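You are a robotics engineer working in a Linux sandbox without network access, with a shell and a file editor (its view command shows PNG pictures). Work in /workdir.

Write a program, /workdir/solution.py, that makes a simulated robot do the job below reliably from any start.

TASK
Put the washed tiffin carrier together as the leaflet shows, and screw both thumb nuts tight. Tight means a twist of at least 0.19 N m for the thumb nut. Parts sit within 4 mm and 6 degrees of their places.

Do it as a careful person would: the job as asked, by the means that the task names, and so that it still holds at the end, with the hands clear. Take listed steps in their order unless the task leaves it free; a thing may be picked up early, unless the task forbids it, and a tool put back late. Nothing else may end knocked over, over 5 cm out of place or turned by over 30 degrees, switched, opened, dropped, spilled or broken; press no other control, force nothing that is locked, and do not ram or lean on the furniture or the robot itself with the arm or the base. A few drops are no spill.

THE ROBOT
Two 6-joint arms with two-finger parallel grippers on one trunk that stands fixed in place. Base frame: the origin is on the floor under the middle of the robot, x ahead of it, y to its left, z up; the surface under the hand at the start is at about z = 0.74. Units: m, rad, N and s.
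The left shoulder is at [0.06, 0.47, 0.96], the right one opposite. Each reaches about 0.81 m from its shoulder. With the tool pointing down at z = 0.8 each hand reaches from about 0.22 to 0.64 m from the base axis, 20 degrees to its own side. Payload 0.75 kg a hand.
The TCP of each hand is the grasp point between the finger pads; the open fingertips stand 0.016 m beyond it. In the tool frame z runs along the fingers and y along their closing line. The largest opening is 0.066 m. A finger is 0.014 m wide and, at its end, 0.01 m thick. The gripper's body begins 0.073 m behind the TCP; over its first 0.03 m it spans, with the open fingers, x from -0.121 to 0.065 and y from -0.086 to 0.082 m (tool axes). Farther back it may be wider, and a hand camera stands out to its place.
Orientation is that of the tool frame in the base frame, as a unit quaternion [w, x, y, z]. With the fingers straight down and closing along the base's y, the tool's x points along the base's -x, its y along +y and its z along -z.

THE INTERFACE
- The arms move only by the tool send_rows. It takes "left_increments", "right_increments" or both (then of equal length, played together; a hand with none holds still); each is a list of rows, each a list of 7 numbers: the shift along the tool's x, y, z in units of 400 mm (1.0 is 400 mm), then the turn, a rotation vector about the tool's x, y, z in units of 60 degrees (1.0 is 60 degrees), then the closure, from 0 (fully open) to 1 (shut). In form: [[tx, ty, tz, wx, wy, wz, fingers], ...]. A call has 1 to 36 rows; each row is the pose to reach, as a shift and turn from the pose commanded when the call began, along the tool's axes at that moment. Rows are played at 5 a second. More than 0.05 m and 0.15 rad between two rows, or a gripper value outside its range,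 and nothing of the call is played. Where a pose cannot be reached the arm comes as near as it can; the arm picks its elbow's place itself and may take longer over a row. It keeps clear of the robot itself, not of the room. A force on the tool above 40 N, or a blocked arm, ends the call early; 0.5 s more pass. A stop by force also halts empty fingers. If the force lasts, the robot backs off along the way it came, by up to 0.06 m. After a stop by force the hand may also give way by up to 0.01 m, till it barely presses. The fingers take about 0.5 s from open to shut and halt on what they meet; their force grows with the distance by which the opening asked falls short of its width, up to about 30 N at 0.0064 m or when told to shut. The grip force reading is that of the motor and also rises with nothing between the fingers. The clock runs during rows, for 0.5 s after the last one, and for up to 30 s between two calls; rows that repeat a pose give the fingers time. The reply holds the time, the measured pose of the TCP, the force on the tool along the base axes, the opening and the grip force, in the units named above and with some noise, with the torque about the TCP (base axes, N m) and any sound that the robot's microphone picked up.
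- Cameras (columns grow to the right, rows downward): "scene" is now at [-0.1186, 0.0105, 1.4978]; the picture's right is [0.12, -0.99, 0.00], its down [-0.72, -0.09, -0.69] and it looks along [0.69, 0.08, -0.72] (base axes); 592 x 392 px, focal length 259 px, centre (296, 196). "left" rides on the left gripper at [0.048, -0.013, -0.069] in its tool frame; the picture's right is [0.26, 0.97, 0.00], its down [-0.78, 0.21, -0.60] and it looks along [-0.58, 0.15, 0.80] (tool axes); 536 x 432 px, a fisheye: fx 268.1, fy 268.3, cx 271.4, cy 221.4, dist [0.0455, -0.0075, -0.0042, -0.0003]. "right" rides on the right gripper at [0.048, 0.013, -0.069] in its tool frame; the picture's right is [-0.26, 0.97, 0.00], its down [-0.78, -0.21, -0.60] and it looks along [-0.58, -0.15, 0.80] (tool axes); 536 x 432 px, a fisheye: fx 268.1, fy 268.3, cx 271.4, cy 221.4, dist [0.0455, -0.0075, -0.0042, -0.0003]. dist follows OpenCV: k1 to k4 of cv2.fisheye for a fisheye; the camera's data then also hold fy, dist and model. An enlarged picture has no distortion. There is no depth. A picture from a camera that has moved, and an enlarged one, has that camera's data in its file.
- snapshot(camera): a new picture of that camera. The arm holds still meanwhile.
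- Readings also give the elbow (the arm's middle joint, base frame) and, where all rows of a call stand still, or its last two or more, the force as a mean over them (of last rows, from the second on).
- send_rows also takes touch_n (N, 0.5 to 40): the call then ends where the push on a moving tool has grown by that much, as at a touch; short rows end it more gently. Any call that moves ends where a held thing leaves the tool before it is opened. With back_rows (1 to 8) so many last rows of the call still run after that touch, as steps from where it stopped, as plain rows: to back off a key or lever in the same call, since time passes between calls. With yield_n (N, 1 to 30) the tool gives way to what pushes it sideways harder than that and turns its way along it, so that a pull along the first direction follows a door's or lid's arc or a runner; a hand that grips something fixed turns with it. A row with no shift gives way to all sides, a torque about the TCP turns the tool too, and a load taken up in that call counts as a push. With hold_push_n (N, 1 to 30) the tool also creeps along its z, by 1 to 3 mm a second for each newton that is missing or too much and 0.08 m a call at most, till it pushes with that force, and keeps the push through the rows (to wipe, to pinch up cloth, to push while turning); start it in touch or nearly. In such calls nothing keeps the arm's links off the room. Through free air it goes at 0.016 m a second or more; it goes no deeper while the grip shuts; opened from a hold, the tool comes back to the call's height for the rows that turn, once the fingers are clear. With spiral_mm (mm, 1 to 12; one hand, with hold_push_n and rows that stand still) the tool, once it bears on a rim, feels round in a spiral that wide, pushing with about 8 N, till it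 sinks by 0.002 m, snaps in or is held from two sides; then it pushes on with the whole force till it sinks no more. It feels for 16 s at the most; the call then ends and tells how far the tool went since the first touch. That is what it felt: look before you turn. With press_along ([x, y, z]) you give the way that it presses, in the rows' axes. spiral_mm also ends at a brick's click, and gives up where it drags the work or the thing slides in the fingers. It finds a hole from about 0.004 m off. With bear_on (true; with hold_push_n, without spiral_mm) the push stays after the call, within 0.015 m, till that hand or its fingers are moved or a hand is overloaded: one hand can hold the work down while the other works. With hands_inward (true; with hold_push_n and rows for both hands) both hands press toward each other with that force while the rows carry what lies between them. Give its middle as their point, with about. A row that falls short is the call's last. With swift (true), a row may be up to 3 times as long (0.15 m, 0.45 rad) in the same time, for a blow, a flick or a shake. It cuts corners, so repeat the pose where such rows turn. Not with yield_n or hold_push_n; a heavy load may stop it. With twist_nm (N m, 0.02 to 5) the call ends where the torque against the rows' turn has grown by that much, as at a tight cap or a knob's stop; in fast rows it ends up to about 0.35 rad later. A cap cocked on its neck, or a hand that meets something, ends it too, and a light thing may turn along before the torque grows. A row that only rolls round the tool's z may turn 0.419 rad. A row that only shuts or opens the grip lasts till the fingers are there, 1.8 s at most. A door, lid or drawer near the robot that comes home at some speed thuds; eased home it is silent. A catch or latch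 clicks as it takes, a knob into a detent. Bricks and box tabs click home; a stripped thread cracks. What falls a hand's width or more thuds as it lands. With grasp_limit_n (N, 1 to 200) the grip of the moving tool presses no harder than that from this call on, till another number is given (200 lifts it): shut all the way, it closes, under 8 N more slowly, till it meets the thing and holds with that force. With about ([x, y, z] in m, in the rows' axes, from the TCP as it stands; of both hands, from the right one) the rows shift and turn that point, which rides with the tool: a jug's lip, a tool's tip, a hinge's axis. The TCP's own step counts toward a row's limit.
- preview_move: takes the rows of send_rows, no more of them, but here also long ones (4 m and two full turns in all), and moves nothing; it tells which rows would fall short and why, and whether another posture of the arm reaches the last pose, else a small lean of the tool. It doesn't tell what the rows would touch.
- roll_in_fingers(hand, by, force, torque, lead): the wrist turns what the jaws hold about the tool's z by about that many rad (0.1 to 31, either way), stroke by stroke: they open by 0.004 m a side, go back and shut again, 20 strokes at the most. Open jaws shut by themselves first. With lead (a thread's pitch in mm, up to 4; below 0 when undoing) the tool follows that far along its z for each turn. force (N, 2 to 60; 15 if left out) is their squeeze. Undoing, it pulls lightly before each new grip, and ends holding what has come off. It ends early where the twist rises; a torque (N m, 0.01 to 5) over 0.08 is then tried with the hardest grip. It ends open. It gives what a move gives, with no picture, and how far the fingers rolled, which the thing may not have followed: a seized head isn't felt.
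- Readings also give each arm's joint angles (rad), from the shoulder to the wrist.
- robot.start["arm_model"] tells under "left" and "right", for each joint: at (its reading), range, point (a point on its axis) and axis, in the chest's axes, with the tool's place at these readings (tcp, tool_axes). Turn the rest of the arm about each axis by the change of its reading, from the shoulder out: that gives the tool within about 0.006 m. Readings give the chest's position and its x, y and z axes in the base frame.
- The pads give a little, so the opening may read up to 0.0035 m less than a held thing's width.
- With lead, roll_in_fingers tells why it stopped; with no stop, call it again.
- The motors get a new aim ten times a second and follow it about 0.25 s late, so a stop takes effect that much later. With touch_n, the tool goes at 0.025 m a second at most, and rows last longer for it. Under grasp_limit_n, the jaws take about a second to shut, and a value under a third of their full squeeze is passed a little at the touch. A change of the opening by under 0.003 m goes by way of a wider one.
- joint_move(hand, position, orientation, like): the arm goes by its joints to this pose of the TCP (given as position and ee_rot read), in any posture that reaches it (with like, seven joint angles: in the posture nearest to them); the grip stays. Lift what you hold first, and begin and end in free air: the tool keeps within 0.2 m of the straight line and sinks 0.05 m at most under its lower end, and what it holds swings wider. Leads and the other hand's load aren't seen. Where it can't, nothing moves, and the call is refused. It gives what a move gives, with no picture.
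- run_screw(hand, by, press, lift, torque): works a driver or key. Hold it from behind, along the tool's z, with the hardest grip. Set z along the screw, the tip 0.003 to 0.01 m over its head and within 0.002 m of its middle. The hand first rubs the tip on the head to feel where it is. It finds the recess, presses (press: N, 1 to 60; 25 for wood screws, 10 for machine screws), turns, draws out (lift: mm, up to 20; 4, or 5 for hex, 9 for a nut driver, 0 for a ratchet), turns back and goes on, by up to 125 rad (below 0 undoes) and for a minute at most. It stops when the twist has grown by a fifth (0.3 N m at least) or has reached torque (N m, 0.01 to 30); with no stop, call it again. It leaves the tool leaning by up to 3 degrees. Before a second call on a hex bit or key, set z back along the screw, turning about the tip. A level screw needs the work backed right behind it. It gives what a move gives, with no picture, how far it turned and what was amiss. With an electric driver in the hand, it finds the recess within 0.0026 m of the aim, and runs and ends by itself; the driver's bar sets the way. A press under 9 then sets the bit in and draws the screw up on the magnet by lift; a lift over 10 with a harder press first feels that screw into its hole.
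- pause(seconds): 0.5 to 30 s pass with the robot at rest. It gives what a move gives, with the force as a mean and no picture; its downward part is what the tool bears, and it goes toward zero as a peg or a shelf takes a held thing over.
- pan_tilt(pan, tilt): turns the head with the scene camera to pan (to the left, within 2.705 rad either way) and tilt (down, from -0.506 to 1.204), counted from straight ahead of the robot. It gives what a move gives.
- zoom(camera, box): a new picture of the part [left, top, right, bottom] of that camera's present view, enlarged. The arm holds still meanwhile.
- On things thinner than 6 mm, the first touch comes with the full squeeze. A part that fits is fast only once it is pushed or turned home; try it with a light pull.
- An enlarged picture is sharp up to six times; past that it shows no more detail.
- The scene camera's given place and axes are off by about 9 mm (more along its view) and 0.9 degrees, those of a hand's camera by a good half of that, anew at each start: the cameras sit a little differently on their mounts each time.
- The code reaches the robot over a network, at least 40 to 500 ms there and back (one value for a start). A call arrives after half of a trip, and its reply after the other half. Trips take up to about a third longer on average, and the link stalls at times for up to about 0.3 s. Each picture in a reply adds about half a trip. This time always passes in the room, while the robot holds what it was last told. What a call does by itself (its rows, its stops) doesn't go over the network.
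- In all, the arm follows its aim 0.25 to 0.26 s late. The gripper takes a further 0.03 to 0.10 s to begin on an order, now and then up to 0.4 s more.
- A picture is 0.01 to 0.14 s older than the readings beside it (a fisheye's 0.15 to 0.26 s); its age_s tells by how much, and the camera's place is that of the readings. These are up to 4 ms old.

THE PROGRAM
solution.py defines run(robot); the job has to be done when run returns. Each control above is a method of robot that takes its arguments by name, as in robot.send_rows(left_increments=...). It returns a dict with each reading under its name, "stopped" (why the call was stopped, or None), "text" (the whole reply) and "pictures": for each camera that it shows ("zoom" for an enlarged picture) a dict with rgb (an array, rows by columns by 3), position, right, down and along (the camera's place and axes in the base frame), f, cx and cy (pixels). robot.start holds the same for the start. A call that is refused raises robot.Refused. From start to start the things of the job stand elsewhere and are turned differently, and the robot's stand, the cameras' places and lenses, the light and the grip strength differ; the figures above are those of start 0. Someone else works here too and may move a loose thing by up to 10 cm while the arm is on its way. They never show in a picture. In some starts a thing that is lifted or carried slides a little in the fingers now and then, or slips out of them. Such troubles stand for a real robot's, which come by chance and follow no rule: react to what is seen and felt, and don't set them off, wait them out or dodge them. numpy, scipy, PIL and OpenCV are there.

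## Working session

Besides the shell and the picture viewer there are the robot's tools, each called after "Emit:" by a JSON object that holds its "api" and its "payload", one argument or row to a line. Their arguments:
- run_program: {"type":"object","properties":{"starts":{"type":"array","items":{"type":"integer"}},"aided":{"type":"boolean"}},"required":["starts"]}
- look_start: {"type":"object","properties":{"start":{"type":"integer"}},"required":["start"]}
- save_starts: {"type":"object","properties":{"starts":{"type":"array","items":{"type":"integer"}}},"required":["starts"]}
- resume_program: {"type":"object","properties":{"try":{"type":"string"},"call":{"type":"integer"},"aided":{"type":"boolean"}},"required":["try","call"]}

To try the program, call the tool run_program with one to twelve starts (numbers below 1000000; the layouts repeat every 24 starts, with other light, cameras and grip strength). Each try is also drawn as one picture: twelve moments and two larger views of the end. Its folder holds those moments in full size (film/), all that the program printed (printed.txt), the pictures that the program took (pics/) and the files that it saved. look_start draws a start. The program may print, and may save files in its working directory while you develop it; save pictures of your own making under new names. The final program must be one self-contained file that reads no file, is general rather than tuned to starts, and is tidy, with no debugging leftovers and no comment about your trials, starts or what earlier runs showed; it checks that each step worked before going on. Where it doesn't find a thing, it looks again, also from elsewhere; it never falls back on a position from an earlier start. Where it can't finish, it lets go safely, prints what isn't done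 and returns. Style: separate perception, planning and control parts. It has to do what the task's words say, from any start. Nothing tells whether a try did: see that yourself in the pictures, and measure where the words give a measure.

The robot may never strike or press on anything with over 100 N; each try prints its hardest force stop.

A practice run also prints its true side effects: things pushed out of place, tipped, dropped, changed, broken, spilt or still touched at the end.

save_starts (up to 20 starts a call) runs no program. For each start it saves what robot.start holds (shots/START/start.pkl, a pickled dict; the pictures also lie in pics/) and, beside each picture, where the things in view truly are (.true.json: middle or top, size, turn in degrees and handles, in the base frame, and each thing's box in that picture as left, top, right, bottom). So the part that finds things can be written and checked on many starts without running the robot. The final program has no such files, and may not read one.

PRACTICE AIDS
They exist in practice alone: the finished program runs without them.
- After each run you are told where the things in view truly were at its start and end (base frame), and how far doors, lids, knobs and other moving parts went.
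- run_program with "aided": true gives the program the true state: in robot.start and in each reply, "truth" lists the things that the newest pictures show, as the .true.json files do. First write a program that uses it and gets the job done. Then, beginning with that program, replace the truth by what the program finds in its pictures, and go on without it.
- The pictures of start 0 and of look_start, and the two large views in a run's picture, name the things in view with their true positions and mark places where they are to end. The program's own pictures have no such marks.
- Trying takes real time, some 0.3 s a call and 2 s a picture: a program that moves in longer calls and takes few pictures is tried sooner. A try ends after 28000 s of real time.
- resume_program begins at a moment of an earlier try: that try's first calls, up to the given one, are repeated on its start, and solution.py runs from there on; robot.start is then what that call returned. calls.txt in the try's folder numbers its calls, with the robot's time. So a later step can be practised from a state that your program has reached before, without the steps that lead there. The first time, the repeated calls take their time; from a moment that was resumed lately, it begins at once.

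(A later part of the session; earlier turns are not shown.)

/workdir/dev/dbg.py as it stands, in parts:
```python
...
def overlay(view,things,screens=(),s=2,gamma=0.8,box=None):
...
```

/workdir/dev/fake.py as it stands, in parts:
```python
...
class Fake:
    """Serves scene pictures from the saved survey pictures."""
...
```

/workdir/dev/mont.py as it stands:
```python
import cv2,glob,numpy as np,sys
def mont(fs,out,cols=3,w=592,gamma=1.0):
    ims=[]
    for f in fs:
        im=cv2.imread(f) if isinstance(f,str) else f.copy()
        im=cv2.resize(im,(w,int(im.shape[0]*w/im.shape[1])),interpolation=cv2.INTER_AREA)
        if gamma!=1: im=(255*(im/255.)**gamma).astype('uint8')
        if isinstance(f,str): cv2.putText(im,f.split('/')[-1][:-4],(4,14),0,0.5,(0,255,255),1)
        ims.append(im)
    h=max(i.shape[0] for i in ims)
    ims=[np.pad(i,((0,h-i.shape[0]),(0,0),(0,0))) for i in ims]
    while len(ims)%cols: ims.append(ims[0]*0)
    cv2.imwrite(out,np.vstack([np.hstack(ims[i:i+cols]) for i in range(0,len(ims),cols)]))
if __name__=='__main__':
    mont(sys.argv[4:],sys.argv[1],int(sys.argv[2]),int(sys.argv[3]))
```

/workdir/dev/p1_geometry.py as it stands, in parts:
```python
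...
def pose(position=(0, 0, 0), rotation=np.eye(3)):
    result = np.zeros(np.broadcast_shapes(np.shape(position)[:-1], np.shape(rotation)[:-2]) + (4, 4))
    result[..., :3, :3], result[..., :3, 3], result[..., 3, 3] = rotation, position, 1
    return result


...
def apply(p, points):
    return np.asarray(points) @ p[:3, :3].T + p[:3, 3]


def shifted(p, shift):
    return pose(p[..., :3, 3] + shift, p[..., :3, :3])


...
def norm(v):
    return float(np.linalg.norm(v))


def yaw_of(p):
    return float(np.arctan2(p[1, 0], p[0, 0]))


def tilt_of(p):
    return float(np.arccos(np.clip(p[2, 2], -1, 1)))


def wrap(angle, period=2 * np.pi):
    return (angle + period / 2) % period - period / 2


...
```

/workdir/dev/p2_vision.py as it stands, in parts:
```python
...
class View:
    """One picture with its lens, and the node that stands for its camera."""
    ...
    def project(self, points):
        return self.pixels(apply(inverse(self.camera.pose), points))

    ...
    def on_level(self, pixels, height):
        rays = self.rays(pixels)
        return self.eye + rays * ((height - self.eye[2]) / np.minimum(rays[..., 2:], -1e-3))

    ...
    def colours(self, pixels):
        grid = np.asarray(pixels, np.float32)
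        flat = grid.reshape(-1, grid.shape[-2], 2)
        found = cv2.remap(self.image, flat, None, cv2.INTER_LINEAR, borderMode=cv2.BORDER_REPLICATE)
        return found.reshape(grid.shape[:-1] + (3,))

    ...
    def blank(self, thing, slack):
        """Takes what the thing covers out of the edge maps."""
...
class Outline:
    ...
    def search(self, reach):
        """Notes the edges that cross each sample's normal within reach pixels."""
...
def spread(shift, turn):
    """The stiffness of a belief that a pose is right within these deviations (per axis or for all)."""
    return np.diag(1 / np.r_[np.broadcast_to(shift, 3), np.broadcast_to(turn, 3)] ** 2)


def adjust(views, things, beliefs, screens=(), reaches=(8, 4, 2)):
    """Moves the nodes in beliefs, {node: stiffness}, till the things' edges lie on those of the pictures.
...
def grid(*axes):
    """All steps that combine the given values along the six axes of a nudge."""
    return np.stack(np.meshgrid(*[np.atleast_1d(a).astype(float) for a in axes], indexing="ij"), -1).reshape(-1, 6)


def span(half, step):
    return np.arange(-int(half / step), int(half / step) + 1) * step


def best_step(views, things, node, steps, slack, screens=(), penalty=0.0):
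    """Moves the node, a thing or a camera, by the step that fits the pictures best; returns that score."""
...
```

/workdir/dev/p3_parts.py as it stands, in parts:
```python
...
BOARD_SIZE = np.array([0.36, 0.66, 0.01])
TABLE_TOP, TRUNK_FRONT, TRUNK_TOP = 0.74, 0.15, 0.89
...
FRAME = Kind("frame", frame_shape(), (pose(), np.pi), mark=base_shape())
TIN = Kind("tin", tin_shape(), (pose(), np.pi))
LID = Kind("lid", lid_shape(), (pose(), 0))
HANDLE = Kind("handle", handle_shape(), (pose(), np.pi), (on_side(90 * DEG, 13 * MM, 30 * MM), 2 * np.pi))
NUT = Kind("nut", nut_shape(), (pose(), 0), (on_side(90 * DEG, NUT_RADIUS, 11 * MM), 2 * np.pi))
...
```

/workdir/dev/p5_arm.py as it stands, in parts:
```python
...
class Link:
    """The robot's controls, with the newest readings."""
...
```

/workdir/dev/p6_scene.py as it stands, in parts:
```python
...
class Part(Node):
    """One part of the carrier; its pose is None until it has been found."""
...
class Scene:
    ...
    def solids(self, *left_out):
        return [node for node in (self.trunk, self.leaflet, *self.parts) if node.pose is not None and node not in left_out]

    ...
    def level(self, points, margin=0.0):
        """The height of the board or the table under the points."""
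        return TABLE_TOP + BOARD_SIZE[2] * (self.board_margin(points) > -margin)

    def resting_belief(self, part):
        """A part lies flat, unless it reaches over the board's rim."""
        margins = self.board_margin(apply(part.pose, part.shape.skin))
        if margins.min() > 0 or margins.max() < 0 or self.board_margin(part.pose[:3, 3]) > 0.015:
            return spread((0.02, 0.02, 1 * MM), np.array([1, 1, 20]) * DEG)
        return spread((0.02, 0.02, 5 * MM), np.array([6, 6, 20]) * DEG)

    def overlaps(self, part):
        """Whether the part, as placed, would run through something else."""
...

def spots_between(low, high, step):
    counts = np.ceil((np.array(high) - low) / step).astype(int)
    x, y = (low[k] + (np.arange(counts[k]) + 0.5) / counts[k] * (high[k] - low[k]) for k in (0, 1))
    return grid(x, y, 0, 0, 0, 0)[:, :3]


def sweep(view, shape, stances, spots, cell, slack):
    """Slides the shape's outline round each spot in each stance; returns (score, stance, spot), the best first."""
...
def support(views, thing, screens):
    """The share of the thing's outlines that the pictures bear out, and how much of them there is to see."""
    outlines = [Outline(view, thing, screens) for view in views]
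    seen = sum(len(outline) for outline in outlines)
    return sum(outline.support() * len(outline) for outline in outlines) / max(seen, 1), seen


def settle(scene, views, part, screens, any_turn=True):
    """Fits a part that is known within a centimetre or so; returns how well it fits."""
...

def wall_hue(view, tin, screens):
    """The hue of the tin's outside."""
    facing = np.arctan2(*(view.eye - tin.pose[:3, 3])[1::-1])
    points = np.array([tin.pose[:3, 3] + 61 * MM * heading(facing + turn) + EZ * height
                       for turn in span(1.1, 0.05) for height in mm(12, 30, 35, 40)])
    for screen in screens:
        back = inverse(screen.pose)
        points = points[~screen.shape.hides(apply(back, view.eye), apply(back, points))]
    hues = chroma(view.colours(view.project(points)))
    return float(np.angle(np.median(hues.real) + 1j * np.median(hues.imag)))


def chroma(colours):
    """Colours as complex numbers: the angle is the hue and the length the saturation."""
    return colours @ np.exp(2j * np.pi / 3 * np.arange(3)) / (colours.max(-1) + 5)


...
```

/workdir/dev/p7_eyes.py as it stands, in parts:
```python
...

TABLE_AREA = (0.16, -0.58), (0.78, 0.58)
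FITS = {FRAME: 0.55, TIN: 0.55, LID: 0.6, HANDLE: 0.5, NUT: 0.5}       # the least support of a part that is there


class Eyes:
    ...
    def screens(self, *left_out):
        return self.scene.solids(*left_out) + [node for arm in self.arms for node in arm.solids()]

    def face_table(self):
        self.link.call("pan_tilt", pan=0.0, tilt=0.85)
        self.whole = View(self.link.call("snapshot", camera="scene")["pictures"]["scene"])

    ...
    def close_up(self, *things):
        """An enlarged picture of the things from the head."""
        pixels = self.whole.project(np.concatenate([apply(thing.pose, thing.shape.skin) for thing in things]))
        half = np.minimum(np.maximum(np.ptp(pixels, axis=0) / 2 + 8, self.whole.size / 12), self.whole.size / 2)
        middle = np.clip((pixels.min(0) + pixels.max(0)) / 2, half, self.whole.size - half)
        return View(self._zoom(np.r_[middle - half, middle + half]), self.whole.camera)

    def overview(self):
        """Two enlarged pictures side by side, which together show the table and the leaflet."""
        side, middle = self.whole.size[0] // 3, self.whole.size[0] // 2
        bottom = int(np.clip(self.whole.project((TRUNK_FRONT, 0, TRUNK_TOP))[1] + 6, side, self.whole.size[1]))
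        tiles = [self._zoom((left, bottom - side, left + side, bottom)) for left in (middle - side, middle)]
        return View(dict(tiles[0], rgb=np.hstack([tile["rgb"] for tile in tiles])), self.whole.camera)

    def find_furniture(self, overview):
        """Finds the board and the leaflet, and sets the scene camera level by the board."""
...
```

```bash
cd /workdir/dev; cat > t_survey.py <<'E'
import sys,time,io,contextlib,re; from fake import *; from p7_eyes import *; from dbg import *
NAMES={'carrier frame':FRAME,'food tin':TIN,'tin lid':LID,'carrying handle':HANDLE,'thumb nut':NUT}
HALF={FRAME:.0905,TIN:.0275,LID:.016,HANDLE:.036,NUT:.0085}
for s in map(int,sys.argv[1:]):
    R=Fake(s); L=Link(R); S=Scene(); E=Eyes(L,S,[]); t=time.time()
    E.face_table(); ov=E.overview(); f=E.find_furniture(ov); t1=time.time()
    buf=io.StringIO()
    with contextlib.redirect_stdout(buf): views=E.search(ov,S.parts,TABLE_AREA,lambda p:[E.close_up(p)])
    A=[];B=[];N=[];Y=[]
    for p in S.parts:
        if p.pose is None: continue
        c=apply(p.pose,EZ*HALF[p.kind]); T=[t for t in R.D['truth'] if NAMES.get(t['name']) is p.kind]
        if not T: continue
        T=min(T,key=lambda t:norm(c-t['centre'])); A.append(c);B.append(T['centre']);N.append(p.name[0]);Y.append(wrap(yaw_of(p.pose)-T['yaw']*DEG,np.pi) if p.kind in(TIN,FRAME,HANDLE) else 0)
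    A=np.array(A);B=np.array(B);k=slice(0,5); a=(A[:,0]+1j*A[:,1]);b=B[:,0]+1j*B[:,1]; r=np.angle(((b[k]-b[k].mean())*np.conj(a[k]-a[k].mean())).sum()); e=((a-a[k].mean())*np.exp(1j*r)+b[k].mean()-b)*1000
    fits=re.findall(r'(\w)\w* sweep (\S+) fit (\S+)',buf.getvalue())
    print(s,'%.2f %ds'%(f,time.time()-t),'miss',[p.name for p in S.parts if p.pose is None],' '.join(f'{n}{abs(x):.0f}/{(z*1000):.0f}/{(y+r)/DEG:.0f}' for n,x,z,y in zip(N,e,A[:,2]-B[:,2],Y)),'|',' '.join(f'{n}{a[2:]}-{b[2:]}' for n,a,b in fits[4:]),flush=True)
    cv2.imwrite(f'/workdir/tmp/sv{s}.png',overlay(ov,[S.board]+S.solids(S.trunk),[S.trunk],s=1))
E
export OMP_NUM_THREADS=1; (python3 t_survey.py $(seq 0 11) > /tmp/o1 2>&1 & python3 t_survey.py $(seq 12 23) > /tmp/o2 2>&1; wait); cat /tmp/o1 /tmp/o2
```

```text
0 0.78 28s miss [] t1/1/0 t1/1/-0 t1/1/0 l1/-0/-0 f0/1/0 h1/1/0 n1/0/-0 n1/0/-0 | f83-83 h75-82 n76-70 n68-75
1 0.81 29s miss [] t1/1/0 t2/1/0 t1/2/0 l1/0/0 f1/1/0 h2/0/-0 n1/0/0 n1/0/0 | f85-83 h69-81 n79-71 n77-72
2 0.80 29s miss [] t1/1/0 t2/1/-0 t1/1/0 l1/-0/-0 f1/0/0 h1/0/0 n2/0/-0 n189/6/-0 | f83-83 h74-82 n53-72 n38-39 n35-35 n35-34 n35-45 n33-48 n31-56
3 0.81 23s miss [] t1/3/0 t2/1/-0 t1/1/0 l1/-0/-1 f0/1/-0 h14/-22/-8 n1/0/-1 n1/1/-1 | f80-84 h69-66 n78-71 n72-71
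4 0.77 29s miss [] t1/1/-0 t1/1/-0 t1/1/0 l1/-0/0 f0/-0/-0 h24/-21/-2 n0/0/0 n6/-3/0 | f85-84 h70-78 n74-74 n72-71
5 0.78 28s miss [] t1/1/-0 t1/1/0 t1/1/0 l1/-0/1 f1/1/-0 h1/0/0 n1/0/1 n1/0/1 | f81-84 h79-82 n77-71 n74-68
6 0.77 29s miss [] t1/0/-0 t1/0/0 t1/-0/-0 l2/0/-0 f1/-1/0 h1/-0/-0 n1/0/-0 n1/1/-0 | f83-83 h70-81 n69-68 n65-74
7 0.80 30s miss [] t1/1/-1 t1/1/0 t1/1/-0 l1/-0/-0 f0/-0/-1 h349/-10/86 n1/-0/-0 n1/0/-0 | f79-81 h67-64 n70-69 n68-65
8 0.77 30s miss [] t1/1/0 t1/1/0 t1/1/-0 l2/-0/-0 f1/1/-0 h2/0/-0 n2/0/-0 n1/1/-0 | f77-85 h73-83 n71-69 n69-70
9 0.77 32s miss [] t1/1/-0 t1/1/-0 t2/1/0 l1/-0/-0 f1/-0/-0 h1/-0/-1 n0/0/-0 n0/0/-0 | f74-82 h71-82 n78-70 n75-70
10 0.78 33s miss [] t1/1/-0 t1/1/-0 t1/1/0 l1/-0/0 f0/0/-1 h698/-33/51 n1/0/0 n893/-5/0 | f79-84 h62-60 n72-71 n54-42 n50-50 n50-35 n49-51
11 0.74 31s miss ['nut'] t0/0/0 t4/2/1 t2/2/-0 l2/-0/1 f2/1/1 h2/-0/1 n5/1/1 | f86-84 h65-34 h65-73 n74-74 n55-36 n55-35 n50-31 n45-15 n43-29 n40-16
12 0.53 35s miss ['lid'] t151/-2/-13 t161/-8/-15 t112/-2/-15 f102/-2/-13 h483/-33/-17 n74/-10/-14 n137/-9/-14 | l45-30 l42-39 l37-33 l37-31 l36-29 l36-33 f94-35 f80-80 h62-56 n69-70 n63-42 n62-71
13 0.59 33s miss [] t6/-8/-0 t3/2/-0 t5/2/-1 l4/-10/-0 f4/0/0 h4/3/-0 n2/0/-0 n433/-5/-0 | f79-82 h70-82 n72-71 n47-35 n46-37 n43-55
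14 0.74 26s miss [] t1/2/-0 t1/1/1 t1/1/-0 l1/-0/-0 f0/0/1 h2/0/0 n1/0/-0 n1/-2/-0 | f80-84 h70-78 n80-71 n58-61
15 0.75 29s miss [] t2/1/-0 t2/1/0 t1/1/-0 l2/3/1 f1/-0/0 h1/1/1 n1/-0/1 n2/1/1 | f86-82 h55-81 n80-67 n70-72
16 0.76 27s miss [] t1/1/0 t1/1/1 t1/1/0 l1/0/1 f1/-0/0 h468/-22/3 n1/0/1 n1/-2/1 | f77-83 h62-61 n77-71 n59-75
17 0.72 28s miss ['nut'] t2/-1/1 t1/-1/0 t2/-1/-0 l2/-0/-0 f2/-2/0 h0/-0/0 n2/0/-0 | f81-79 h71-78 n71-72 n42-36 n37-33 n36-39 n34-48 n34-32 n33-30
18 0.81 34s miss [] t0/1/-0 t1/1/0 t1/2/0 l1/0/-0 f0/0/-0 h1/1/-0 n1/0/-0 n1/0/-0 | f78-82 h77-11 h72-83 n88-70 n83-69
19 0.73 30s miss [] t1/1/0 t1/0/0 t1/2/0 l1/0/-0 f1/-0/-0 h1/-0/-0 n1/0/-0 n1/0/-0 | f80-83 h78-74 n77-71 n73-71
20 0.75 32s miss [] t1/1/-0 t2/1/0 t1/1/0 l1/-0/-0 f1/0/0 h27/-23/2 n1/0/-0 n1/0/-0 | f82-84 h71-75 n88-71 n86-63
21 0.77 30s miss [] t1/1/0 t1/1/-0 t2/1/-0 l1/-0/0 f0/0/-0 h1/1/-0 n1/1/0 n1/-0/0 | f80-84 h78-83 n72-68 n70-71
22 0.32 40s miss ['tin', 'tin', 'lid'] t16/0/-1 f4/-1/-7 h5/-23/8 n5/-9/-1 n13/-10/-1 | l86-31 l54-28 l44-43 l39-36 l35-32 l34-30 f92-30 f90-35 f86-37 f66-30 f65-57 h43-57 n71-65 n70-62
23 0.75 30s miss ['nut'] t1/1/-1 t1/1/-0 t1/2/0 l1/-0/-1 f0/-0/0 h777/1/-44 n0/0/-1 | f80-83 h77-54 n71-71 n51-47 n49-38 n48-43 n47-42 n45-47 n45-50
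```

```bash
cd /workdir/dev; python3 -c "
from mont import *
mont([cv2.imread(f'/workdir/tmp/sv{s}.png')[200:] for s in (7,10,22,23,3,13)],'/workdir/tmp/m.png',2,950)"
```

```text
(no output)
```

View /workdir/tmp/m.png

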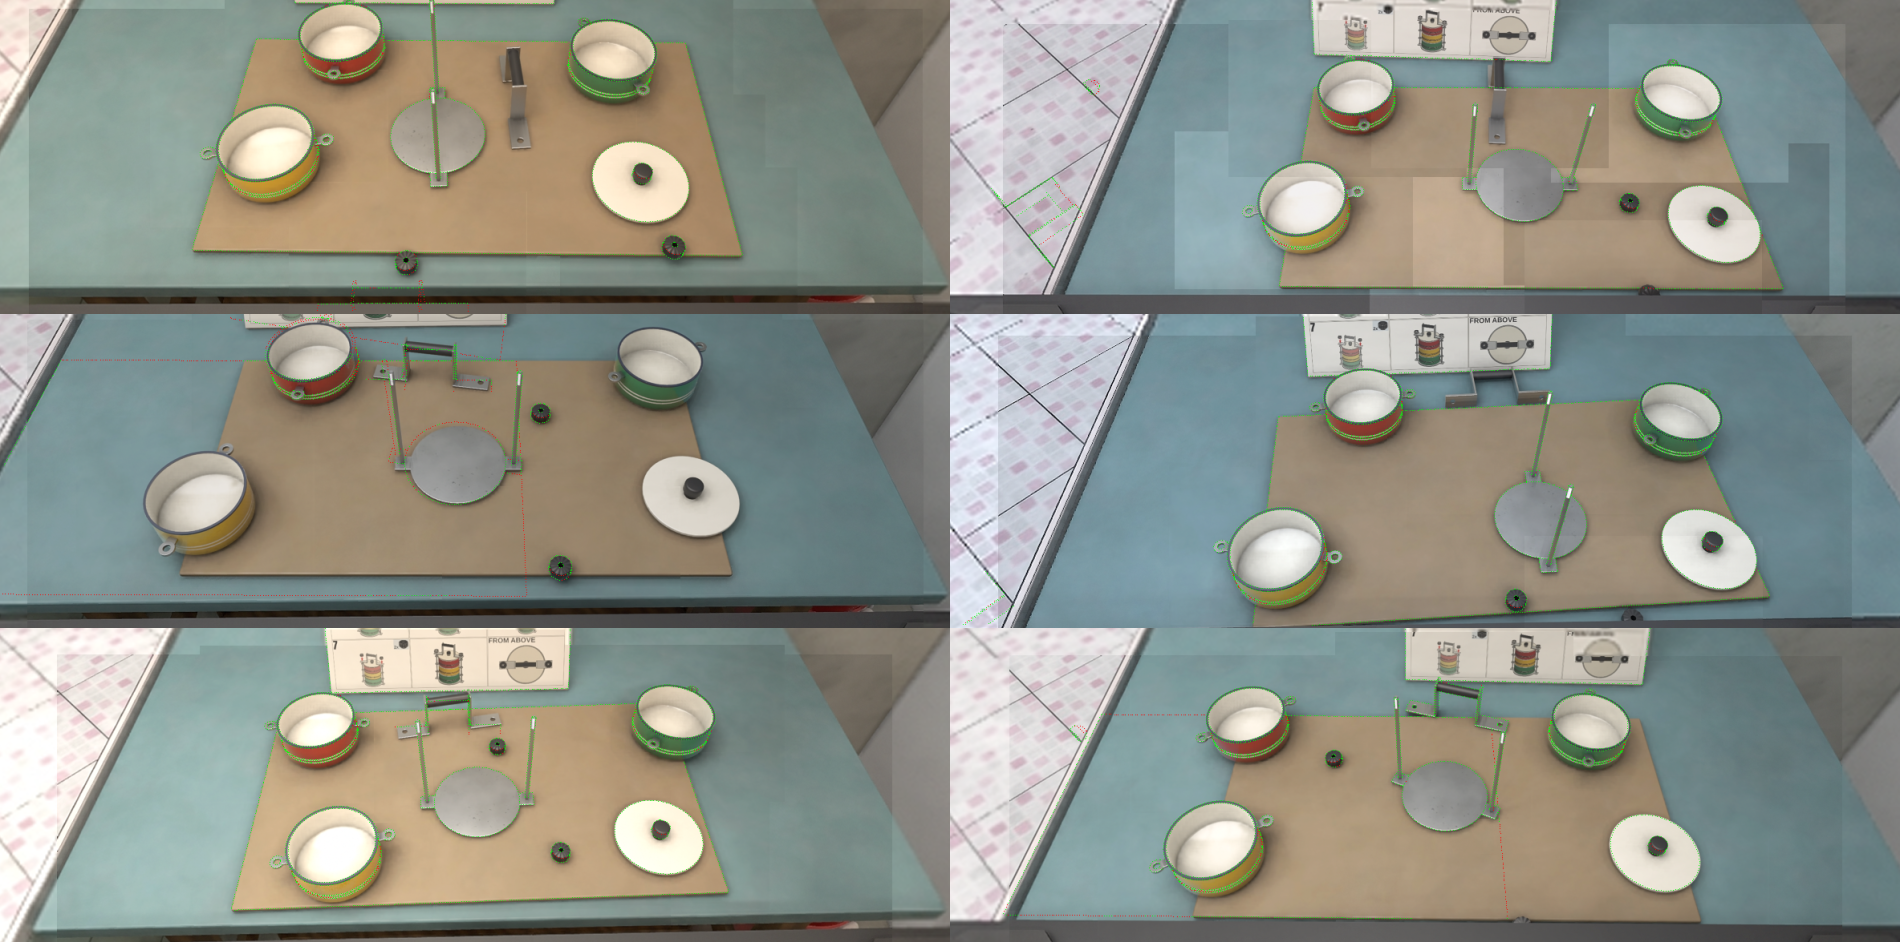

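```bash
cd /workdir/dev; python3 - <<'E'
s=open('p7_eyes.py').read()
old=s[s.index("        return View(dict(tiles[0]"):]
new='''        left, right = (tile["rgb"].astype(np.float32) for tile in tiles)
        right *= np.median((left[:, -1] + 1) / (right[:, 0] + 1), axis=0)
        return View(dict(tiles[0], rgb=np.hstack([left, right])), self.whole.camera)

    def find_furniture(self, overview):
        """Finds the board and the leaflet, and sets the scene camera level by the board."""
        board, leaflet, camera, trunk = self.scene.board, self.scene.leaflet, self.whole.camera, self.scene.trunk
        board.pose = rough_board(self.whole)
        best_step([self.whole], [board], board, grid(*[span(0.03, 0.005)] * 2, 0, 0, 0, span(12 * DEG, DEG)), 2, [trunk])
        adjust([overview], [board], {board: spread((0.05, 0.05, 1e-4), (1e-4, 1e-4, 0.1)), camera: spread(0.009, DEG)},
               [trunk], reaches=(12, 8, 5, 3, 2))
        spots = spots_between((0.6, -0.5), (1.0, 0.5), 0.1) + EZ * TABLE_TOP
        stances = pose(rotation=rot(np.outer(span(12 * DEG, 3 * DEG), EZ)))
        leaflet.pose = shifted(*sweep(self.whole, leaflet.shape, stances, spots, 0.1, 2)[0][1:])
        adjust([overview], [leaflet], {leaflet: spread((0.05, 0.05, MM), (0.003, 0.003, 0.1))}, reaches=(10, 6, 3, 2))
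        return min(support([overview], node, [trunk])[0] for node in (board, leaflet))

    def search(self, view, parts, area, closer):
        """Looks for the parts in one picture, and checks each likely place in the pictures that closer(part) takes."""
        for part in parts:
            part.pose = None
        for screen in self.screens():
            view.blank(screen, SLACK)
        for kind in dict.fromkeys(part.kind for part in parts):
            wanted = [part for part in parts if part.kind is kind]
            for place in likely_places(self.scene, view, kind, area, self.screens(), len(wanted) + 4)[:len(wanted) + 2]:
                part = wanted[0]
                part.pose = place
                fit = 0 if self.scene.overlaps(part) else settle(self.scene, closer(part), part, self.screens(part))
                print(f'  {kind.name} sweep 0.00 fit {fit:.2f}', part.pose[:3, 3].round(3))  #DEV
                if fit < GOOD_FIT:
                    part.pose = None
                    continue
                view.blank(wanted.pop(0), SLACK)
                if not wanted:
                    break
'''
s=s.replace(old,new)
s=s.replace('''TABLE_AREA = (0.16, -0.58), (0.78, 0.58)
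FITS = {FRAME: 0.55, TIN: 0.55, LID: 0.6, HANDLE: 0.5, NUT: 0.5}       # the least support of a part that is there
''','''GOOD_FIT = 0.58         # the least support of a part that is there
''')
open('p7_eyes.py','w').write(s)

s=open('p6_scene.py').read()
s=s.replace('''def wall_hue(''','''def likely_places(scene, view, kind, area, screens, count):
    """Up to count poses, the best first, in which the picture may show a part of this kind."""
    cell = min(0.1, 0.25 * (view.eye[2] - TABLE_TOP))
    spots = spots_between(*area, cell)
    spots[:, 2] = scene.level(spots)
    stances = kind.stances(12 * DEG if kind is HANDLE else 45 * DEG if kind is NUT else np.pi)
    found, tried, fits = sweep(view, kind.mark, stances, spots, cell, SLACK), [], []
    for score, stance, spot in found:
        if score < max(0.3, 0.6 * found[0][0]) or len(fits) == count:
            break
        if any(norm(spot - other) < 0.02 and tilt == tilt_of(stance) for other, tilt in tried):
            continue
        tried.append((spot, tilt_of(stance)))
        part = Part(kind)
        part.pose = shifted(stance, view.on_level(view.project(spot), scene.level(spot)))
        if not scene.overlaps(part):
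            fits.append((settle(scene, [view], part, screens), part.pose))
    print('   likely', kind.name, [(round(f, 2), round(tilt_of(p) / DEG)) for f, p in fits])  #DEV
    return [place for fit, place in sorted(fits, key=lambda entry: -entry[0]) if fit > 0.4]


def rough_board(view):
    """The board's pose, from where the colour that prevails in front of the robot is densest."""
    step, top = 0.01, TABLE_TOP + BOARD_SIZE[2]
    points = np.stack([*np.mgrid[0.05:0.95:step, -0.7:0.7:step], np.full((90, 140), top)], -1)
    tints = chroma(view.colours(view.project(points)))
    central = tints[(np.abs(points[..., :2] - (0.45, -0.04)) < (0.1, 0.2)).all(-1)]
    alike = np.abs(tints - np.median(central.real) - 1j * np.median(central.imag)) < 0.1
    density = cv2.blur(alike.astype(np.float32), tuple(int(n) for n in BOARD_SIZE[1::-1] / step))
    return pose(points[density > 0.99 * density.max()].mean(0))


def wall_hue(''')
s=s.replace("def spots_between(","SLACK = 2       # pixels by which an edge may be off in a coarse search\n\n\ndef spots_between(")
s=s.replace('''    def resting_belief(self, part):''','''    def work_area(self):
        reach = BOARD_SIZE[:2] / 2 + 0.11
        return np.maximum(self.board.pose[:2, 3] - reach, (TRUNK_FRONT, -1)), self.board.pose[:2, 3] + reach

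    def resting_belief(self, part):''')
open('p6_scene.py','w').write(s)
s=open('t_survey.py').read()
s=s.replace("TABLE_AREA","S.work_area()").replace("""' '.join(f'{n}{a[2:]}-{b[2:]}' for n,a,b in fits[4:])""","""' '.join(f'{n}{b[2:]}' for n,a,b in fits[4:]),*[x.replace(' ','').replace('0.','') for x in re.findall(r'likely [hn]\\w+ (.*)',buf.getvalue())]""")
open('t_survey.py','w').write(s)
E
export OMP_NUM_THREADS=1; (python3 t_survey.py $(seq 0 11) > /tmp/o1 2>&1 & python3 t_survey.py $(seq 12 23) > /tmp/o2 2>&1; wait); cat /tmp/o1 /tmp/o2 | sed 's/ t[0-2]\/-\?[0-2]\/-\?[01]//g; s/ [lf][0-2]\/-\?[0-2]\/-\?[01]//g'
```

```text
0 0.78 28s miss [] h1/1/0 n1/0/-0 n1/0/-0 | f83 h82 n77 n70 [(81,93),(84,0),(6,86),(84,0),(6,104)] [(73,0),(8,4),(63,79),(62,90)]
1 0.81 25s miss [] h2/0/-0 n1/0/0 n1/0/0 | f83 h81 n72 n71 [(84,0),(67,92),(84,0),(81,87),(64,94)] [(75,0),(75,0),(69,89),(55,90)]
2 0.80 27s miss ['nut'] h1/1/0 n2/0/-0 | f83 h83 n71 n54 n00 n30 [(8,0),(76,93),(61,98),(79,88),(58,90)] [(43,90),(69,90),(74,0),(7,90),(46,90),(48,90)]
3 0.81 26s miss [] t0/3/0 h2/1/0 n1/0/-1 n1/1/-1 | f84 h83 n71 n72 [(72,89),(82,0),(82,0),(72,1),(7,87)] [(75,0),(74,0),(66,90),(6,90),(58,90),(5,90)]
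4 0.77 25s miss [] h1/0/-1 n1/-1/0 n6/-4/0 | f84 h84 n74 n73 [(84,0),(82,88),(66,90),(61,90),(74,87)] [(71,0),(76,1),(7,79),(56,103)]
5 0.79 26s miss [] h2/0/0 n1/0/1 n0/1/1 | f84 h82 n71 n68 [(84,0),(57,89),(84,0),(71,90),(68,91)] [(74,0),(7,0),(65,89),(61,90)]
6 0.77 24s miss [] h1/-1/-0 n1/0/-0 n1/0/-0 | f83 h81 n74 n69 [(84,1),(84,1),(69,89),(56,91),(49,94)] [(71,0),(74,4),(62,90),(63,85)]
7 0.80 27s miss [] h2/-1/0 n1/-1/-0 n1/0/-0 | f81 h69 n69 n00 n66 [(73,1),(51,90),(62,90),(51,90),(59,90)] [(66,0),(74,3),(67,77),(52,90)]
8 0.76 28s miss [] h2/0/-0 n2/-0/-0 n1/1/-0 | f85 h83 n69 n69 [(84,0),(73,89),(73,89),(84,0),(67,90)] [(67,0),(73,3),(58,90),(66,79)]
9 0.77 28s miss [] h1/0/-1 n1/0/0 n1/0/0 | f82 h82 n70 n70 [(84,0),(7,90),(65,90),(66,90),(45,90)] [(74,0),(74,0),(65,89),(61,89)]
10 0.78 27s miss ['nut'] h2/-0/0 n1/0/0 | f84 h68 n71 n00 n42 n44 [(74,1),(68,92),(67,95),(7,85),(67,102)] [(75,0),(55,90),(51,6),(66,89),(34,90),(56,90)]
11 0.74 23s miss ['nut'] t4/3/1 t1/3/-0 h2/-0/1 n5/1/1 | f84 h73 n74 n00 [(79,1),(78,82),(32,0),(79,1),(57,91)] [(74,0),(67,90)]
12 0.75 24s miss [] h2/-0/0 n2/-1/0 n1/1/0 | f81 h80 n70 n72 [(84,1),(71,90),(62,90),(65,90),(6,91)] [(75,2),(74,0),(66,78),(72,90),(51,89),(39,90)]
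13 0.72 24s miss ['nut'] h2/1/1 n2/1/0 | f83 h82 n71 n00 [(83,1),(76,90),(77,90),(83,1),(6,91)] [(74,0),(65,90)]
14 0.73 26s miss [] t1/3/-0 h2/-0/0 n1/0/-0 n1/-2/-0 | f84 h78 n71 n62 [(81,0),(58,90),(63,90),(65,90),(68,90)] [(74,0),(66,0),(58,90),(58,90)]
15 0.75 28s miss [] l2/3/1 h1/2/1 n2/0/1 n2/1/1 | f82 h81 n71 n72 [(82,89),(73,88),(73,86),(51,85),(53,87)] [(77,15),(62,74),(75,0),(66,90),(53,90)]
16 0.76 26s miss [] h2/0/1 n1/0/1 n1/-2/1 | f83 h84 n71 n00 n77 [(84,0),(63,90),(62,90),(76,88),(62,90)] [(75,0),(63,1),(67,91),(59,89)]
17 0.72 26s miss ['nut'] f2/-3/0 h0/-1/0 n2/1/-0 | f79 h79 n71 n00 n33 [(84,1),(84,1),(62,89),(76,90),(75,114)] [(73,0),(64,90),(26,83),(34,90),(4,90),(4,81)]
18 0.81 28s miss [] h1/1/-1 n1/0/-0 n1/1/-0 | f82 h83 n71 n69 [(0,90),(83,0),(78,94),(0,0),(67,95)] [(74,0),(72,0),(58,89),(59,90),(0,90)]
19 0.72 23s miss [] h1/-0/0 n1/0/-0 n1/0/-0 | f83 h74 n71 n71 [(8,1),(63,86)] [(74,0),(73,0),(64,90),(64,90),(68,90),(18,90)]
20 0.75 31s miss ['nut'] h1/4/1 n1/0/-0 | f84 h84 n70 n00 n51 [(85,1),(79,90),(69,0),(6,95),(77,90)] [(71,0),(64,89),(6,77)]
21 0.77 25s miss [] h1/1/-0 n1/-0/0 n1/1/0 | f84 h83 n70 n70 [(84,0),(81,90),(67,90),(49,89),(84,0)] [(69,0),(72,0),(63,90),(6,90)]
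22 0.73 27s miss [] h2/0/0 n1/-0/-1 n1/1/-1 | f84 h83 n70 n71 [(84,1),(73,91),(63,90),(63,90),(61,90)] [(73,0),(74,4),(65,90),(59,90),(42,89),(36,90)]
23 0.65 27s miss ['nut'] t5/-2/1 t3/3/1 f5/-3/1 h7/0/1 n4/0/-0 | f82 h82 n72 n00 n51 n31 [(69,0),(71,0),(81,90),(48,2),(54,0)] [(75,0),(53,90),(47,90),(64,90)]
```

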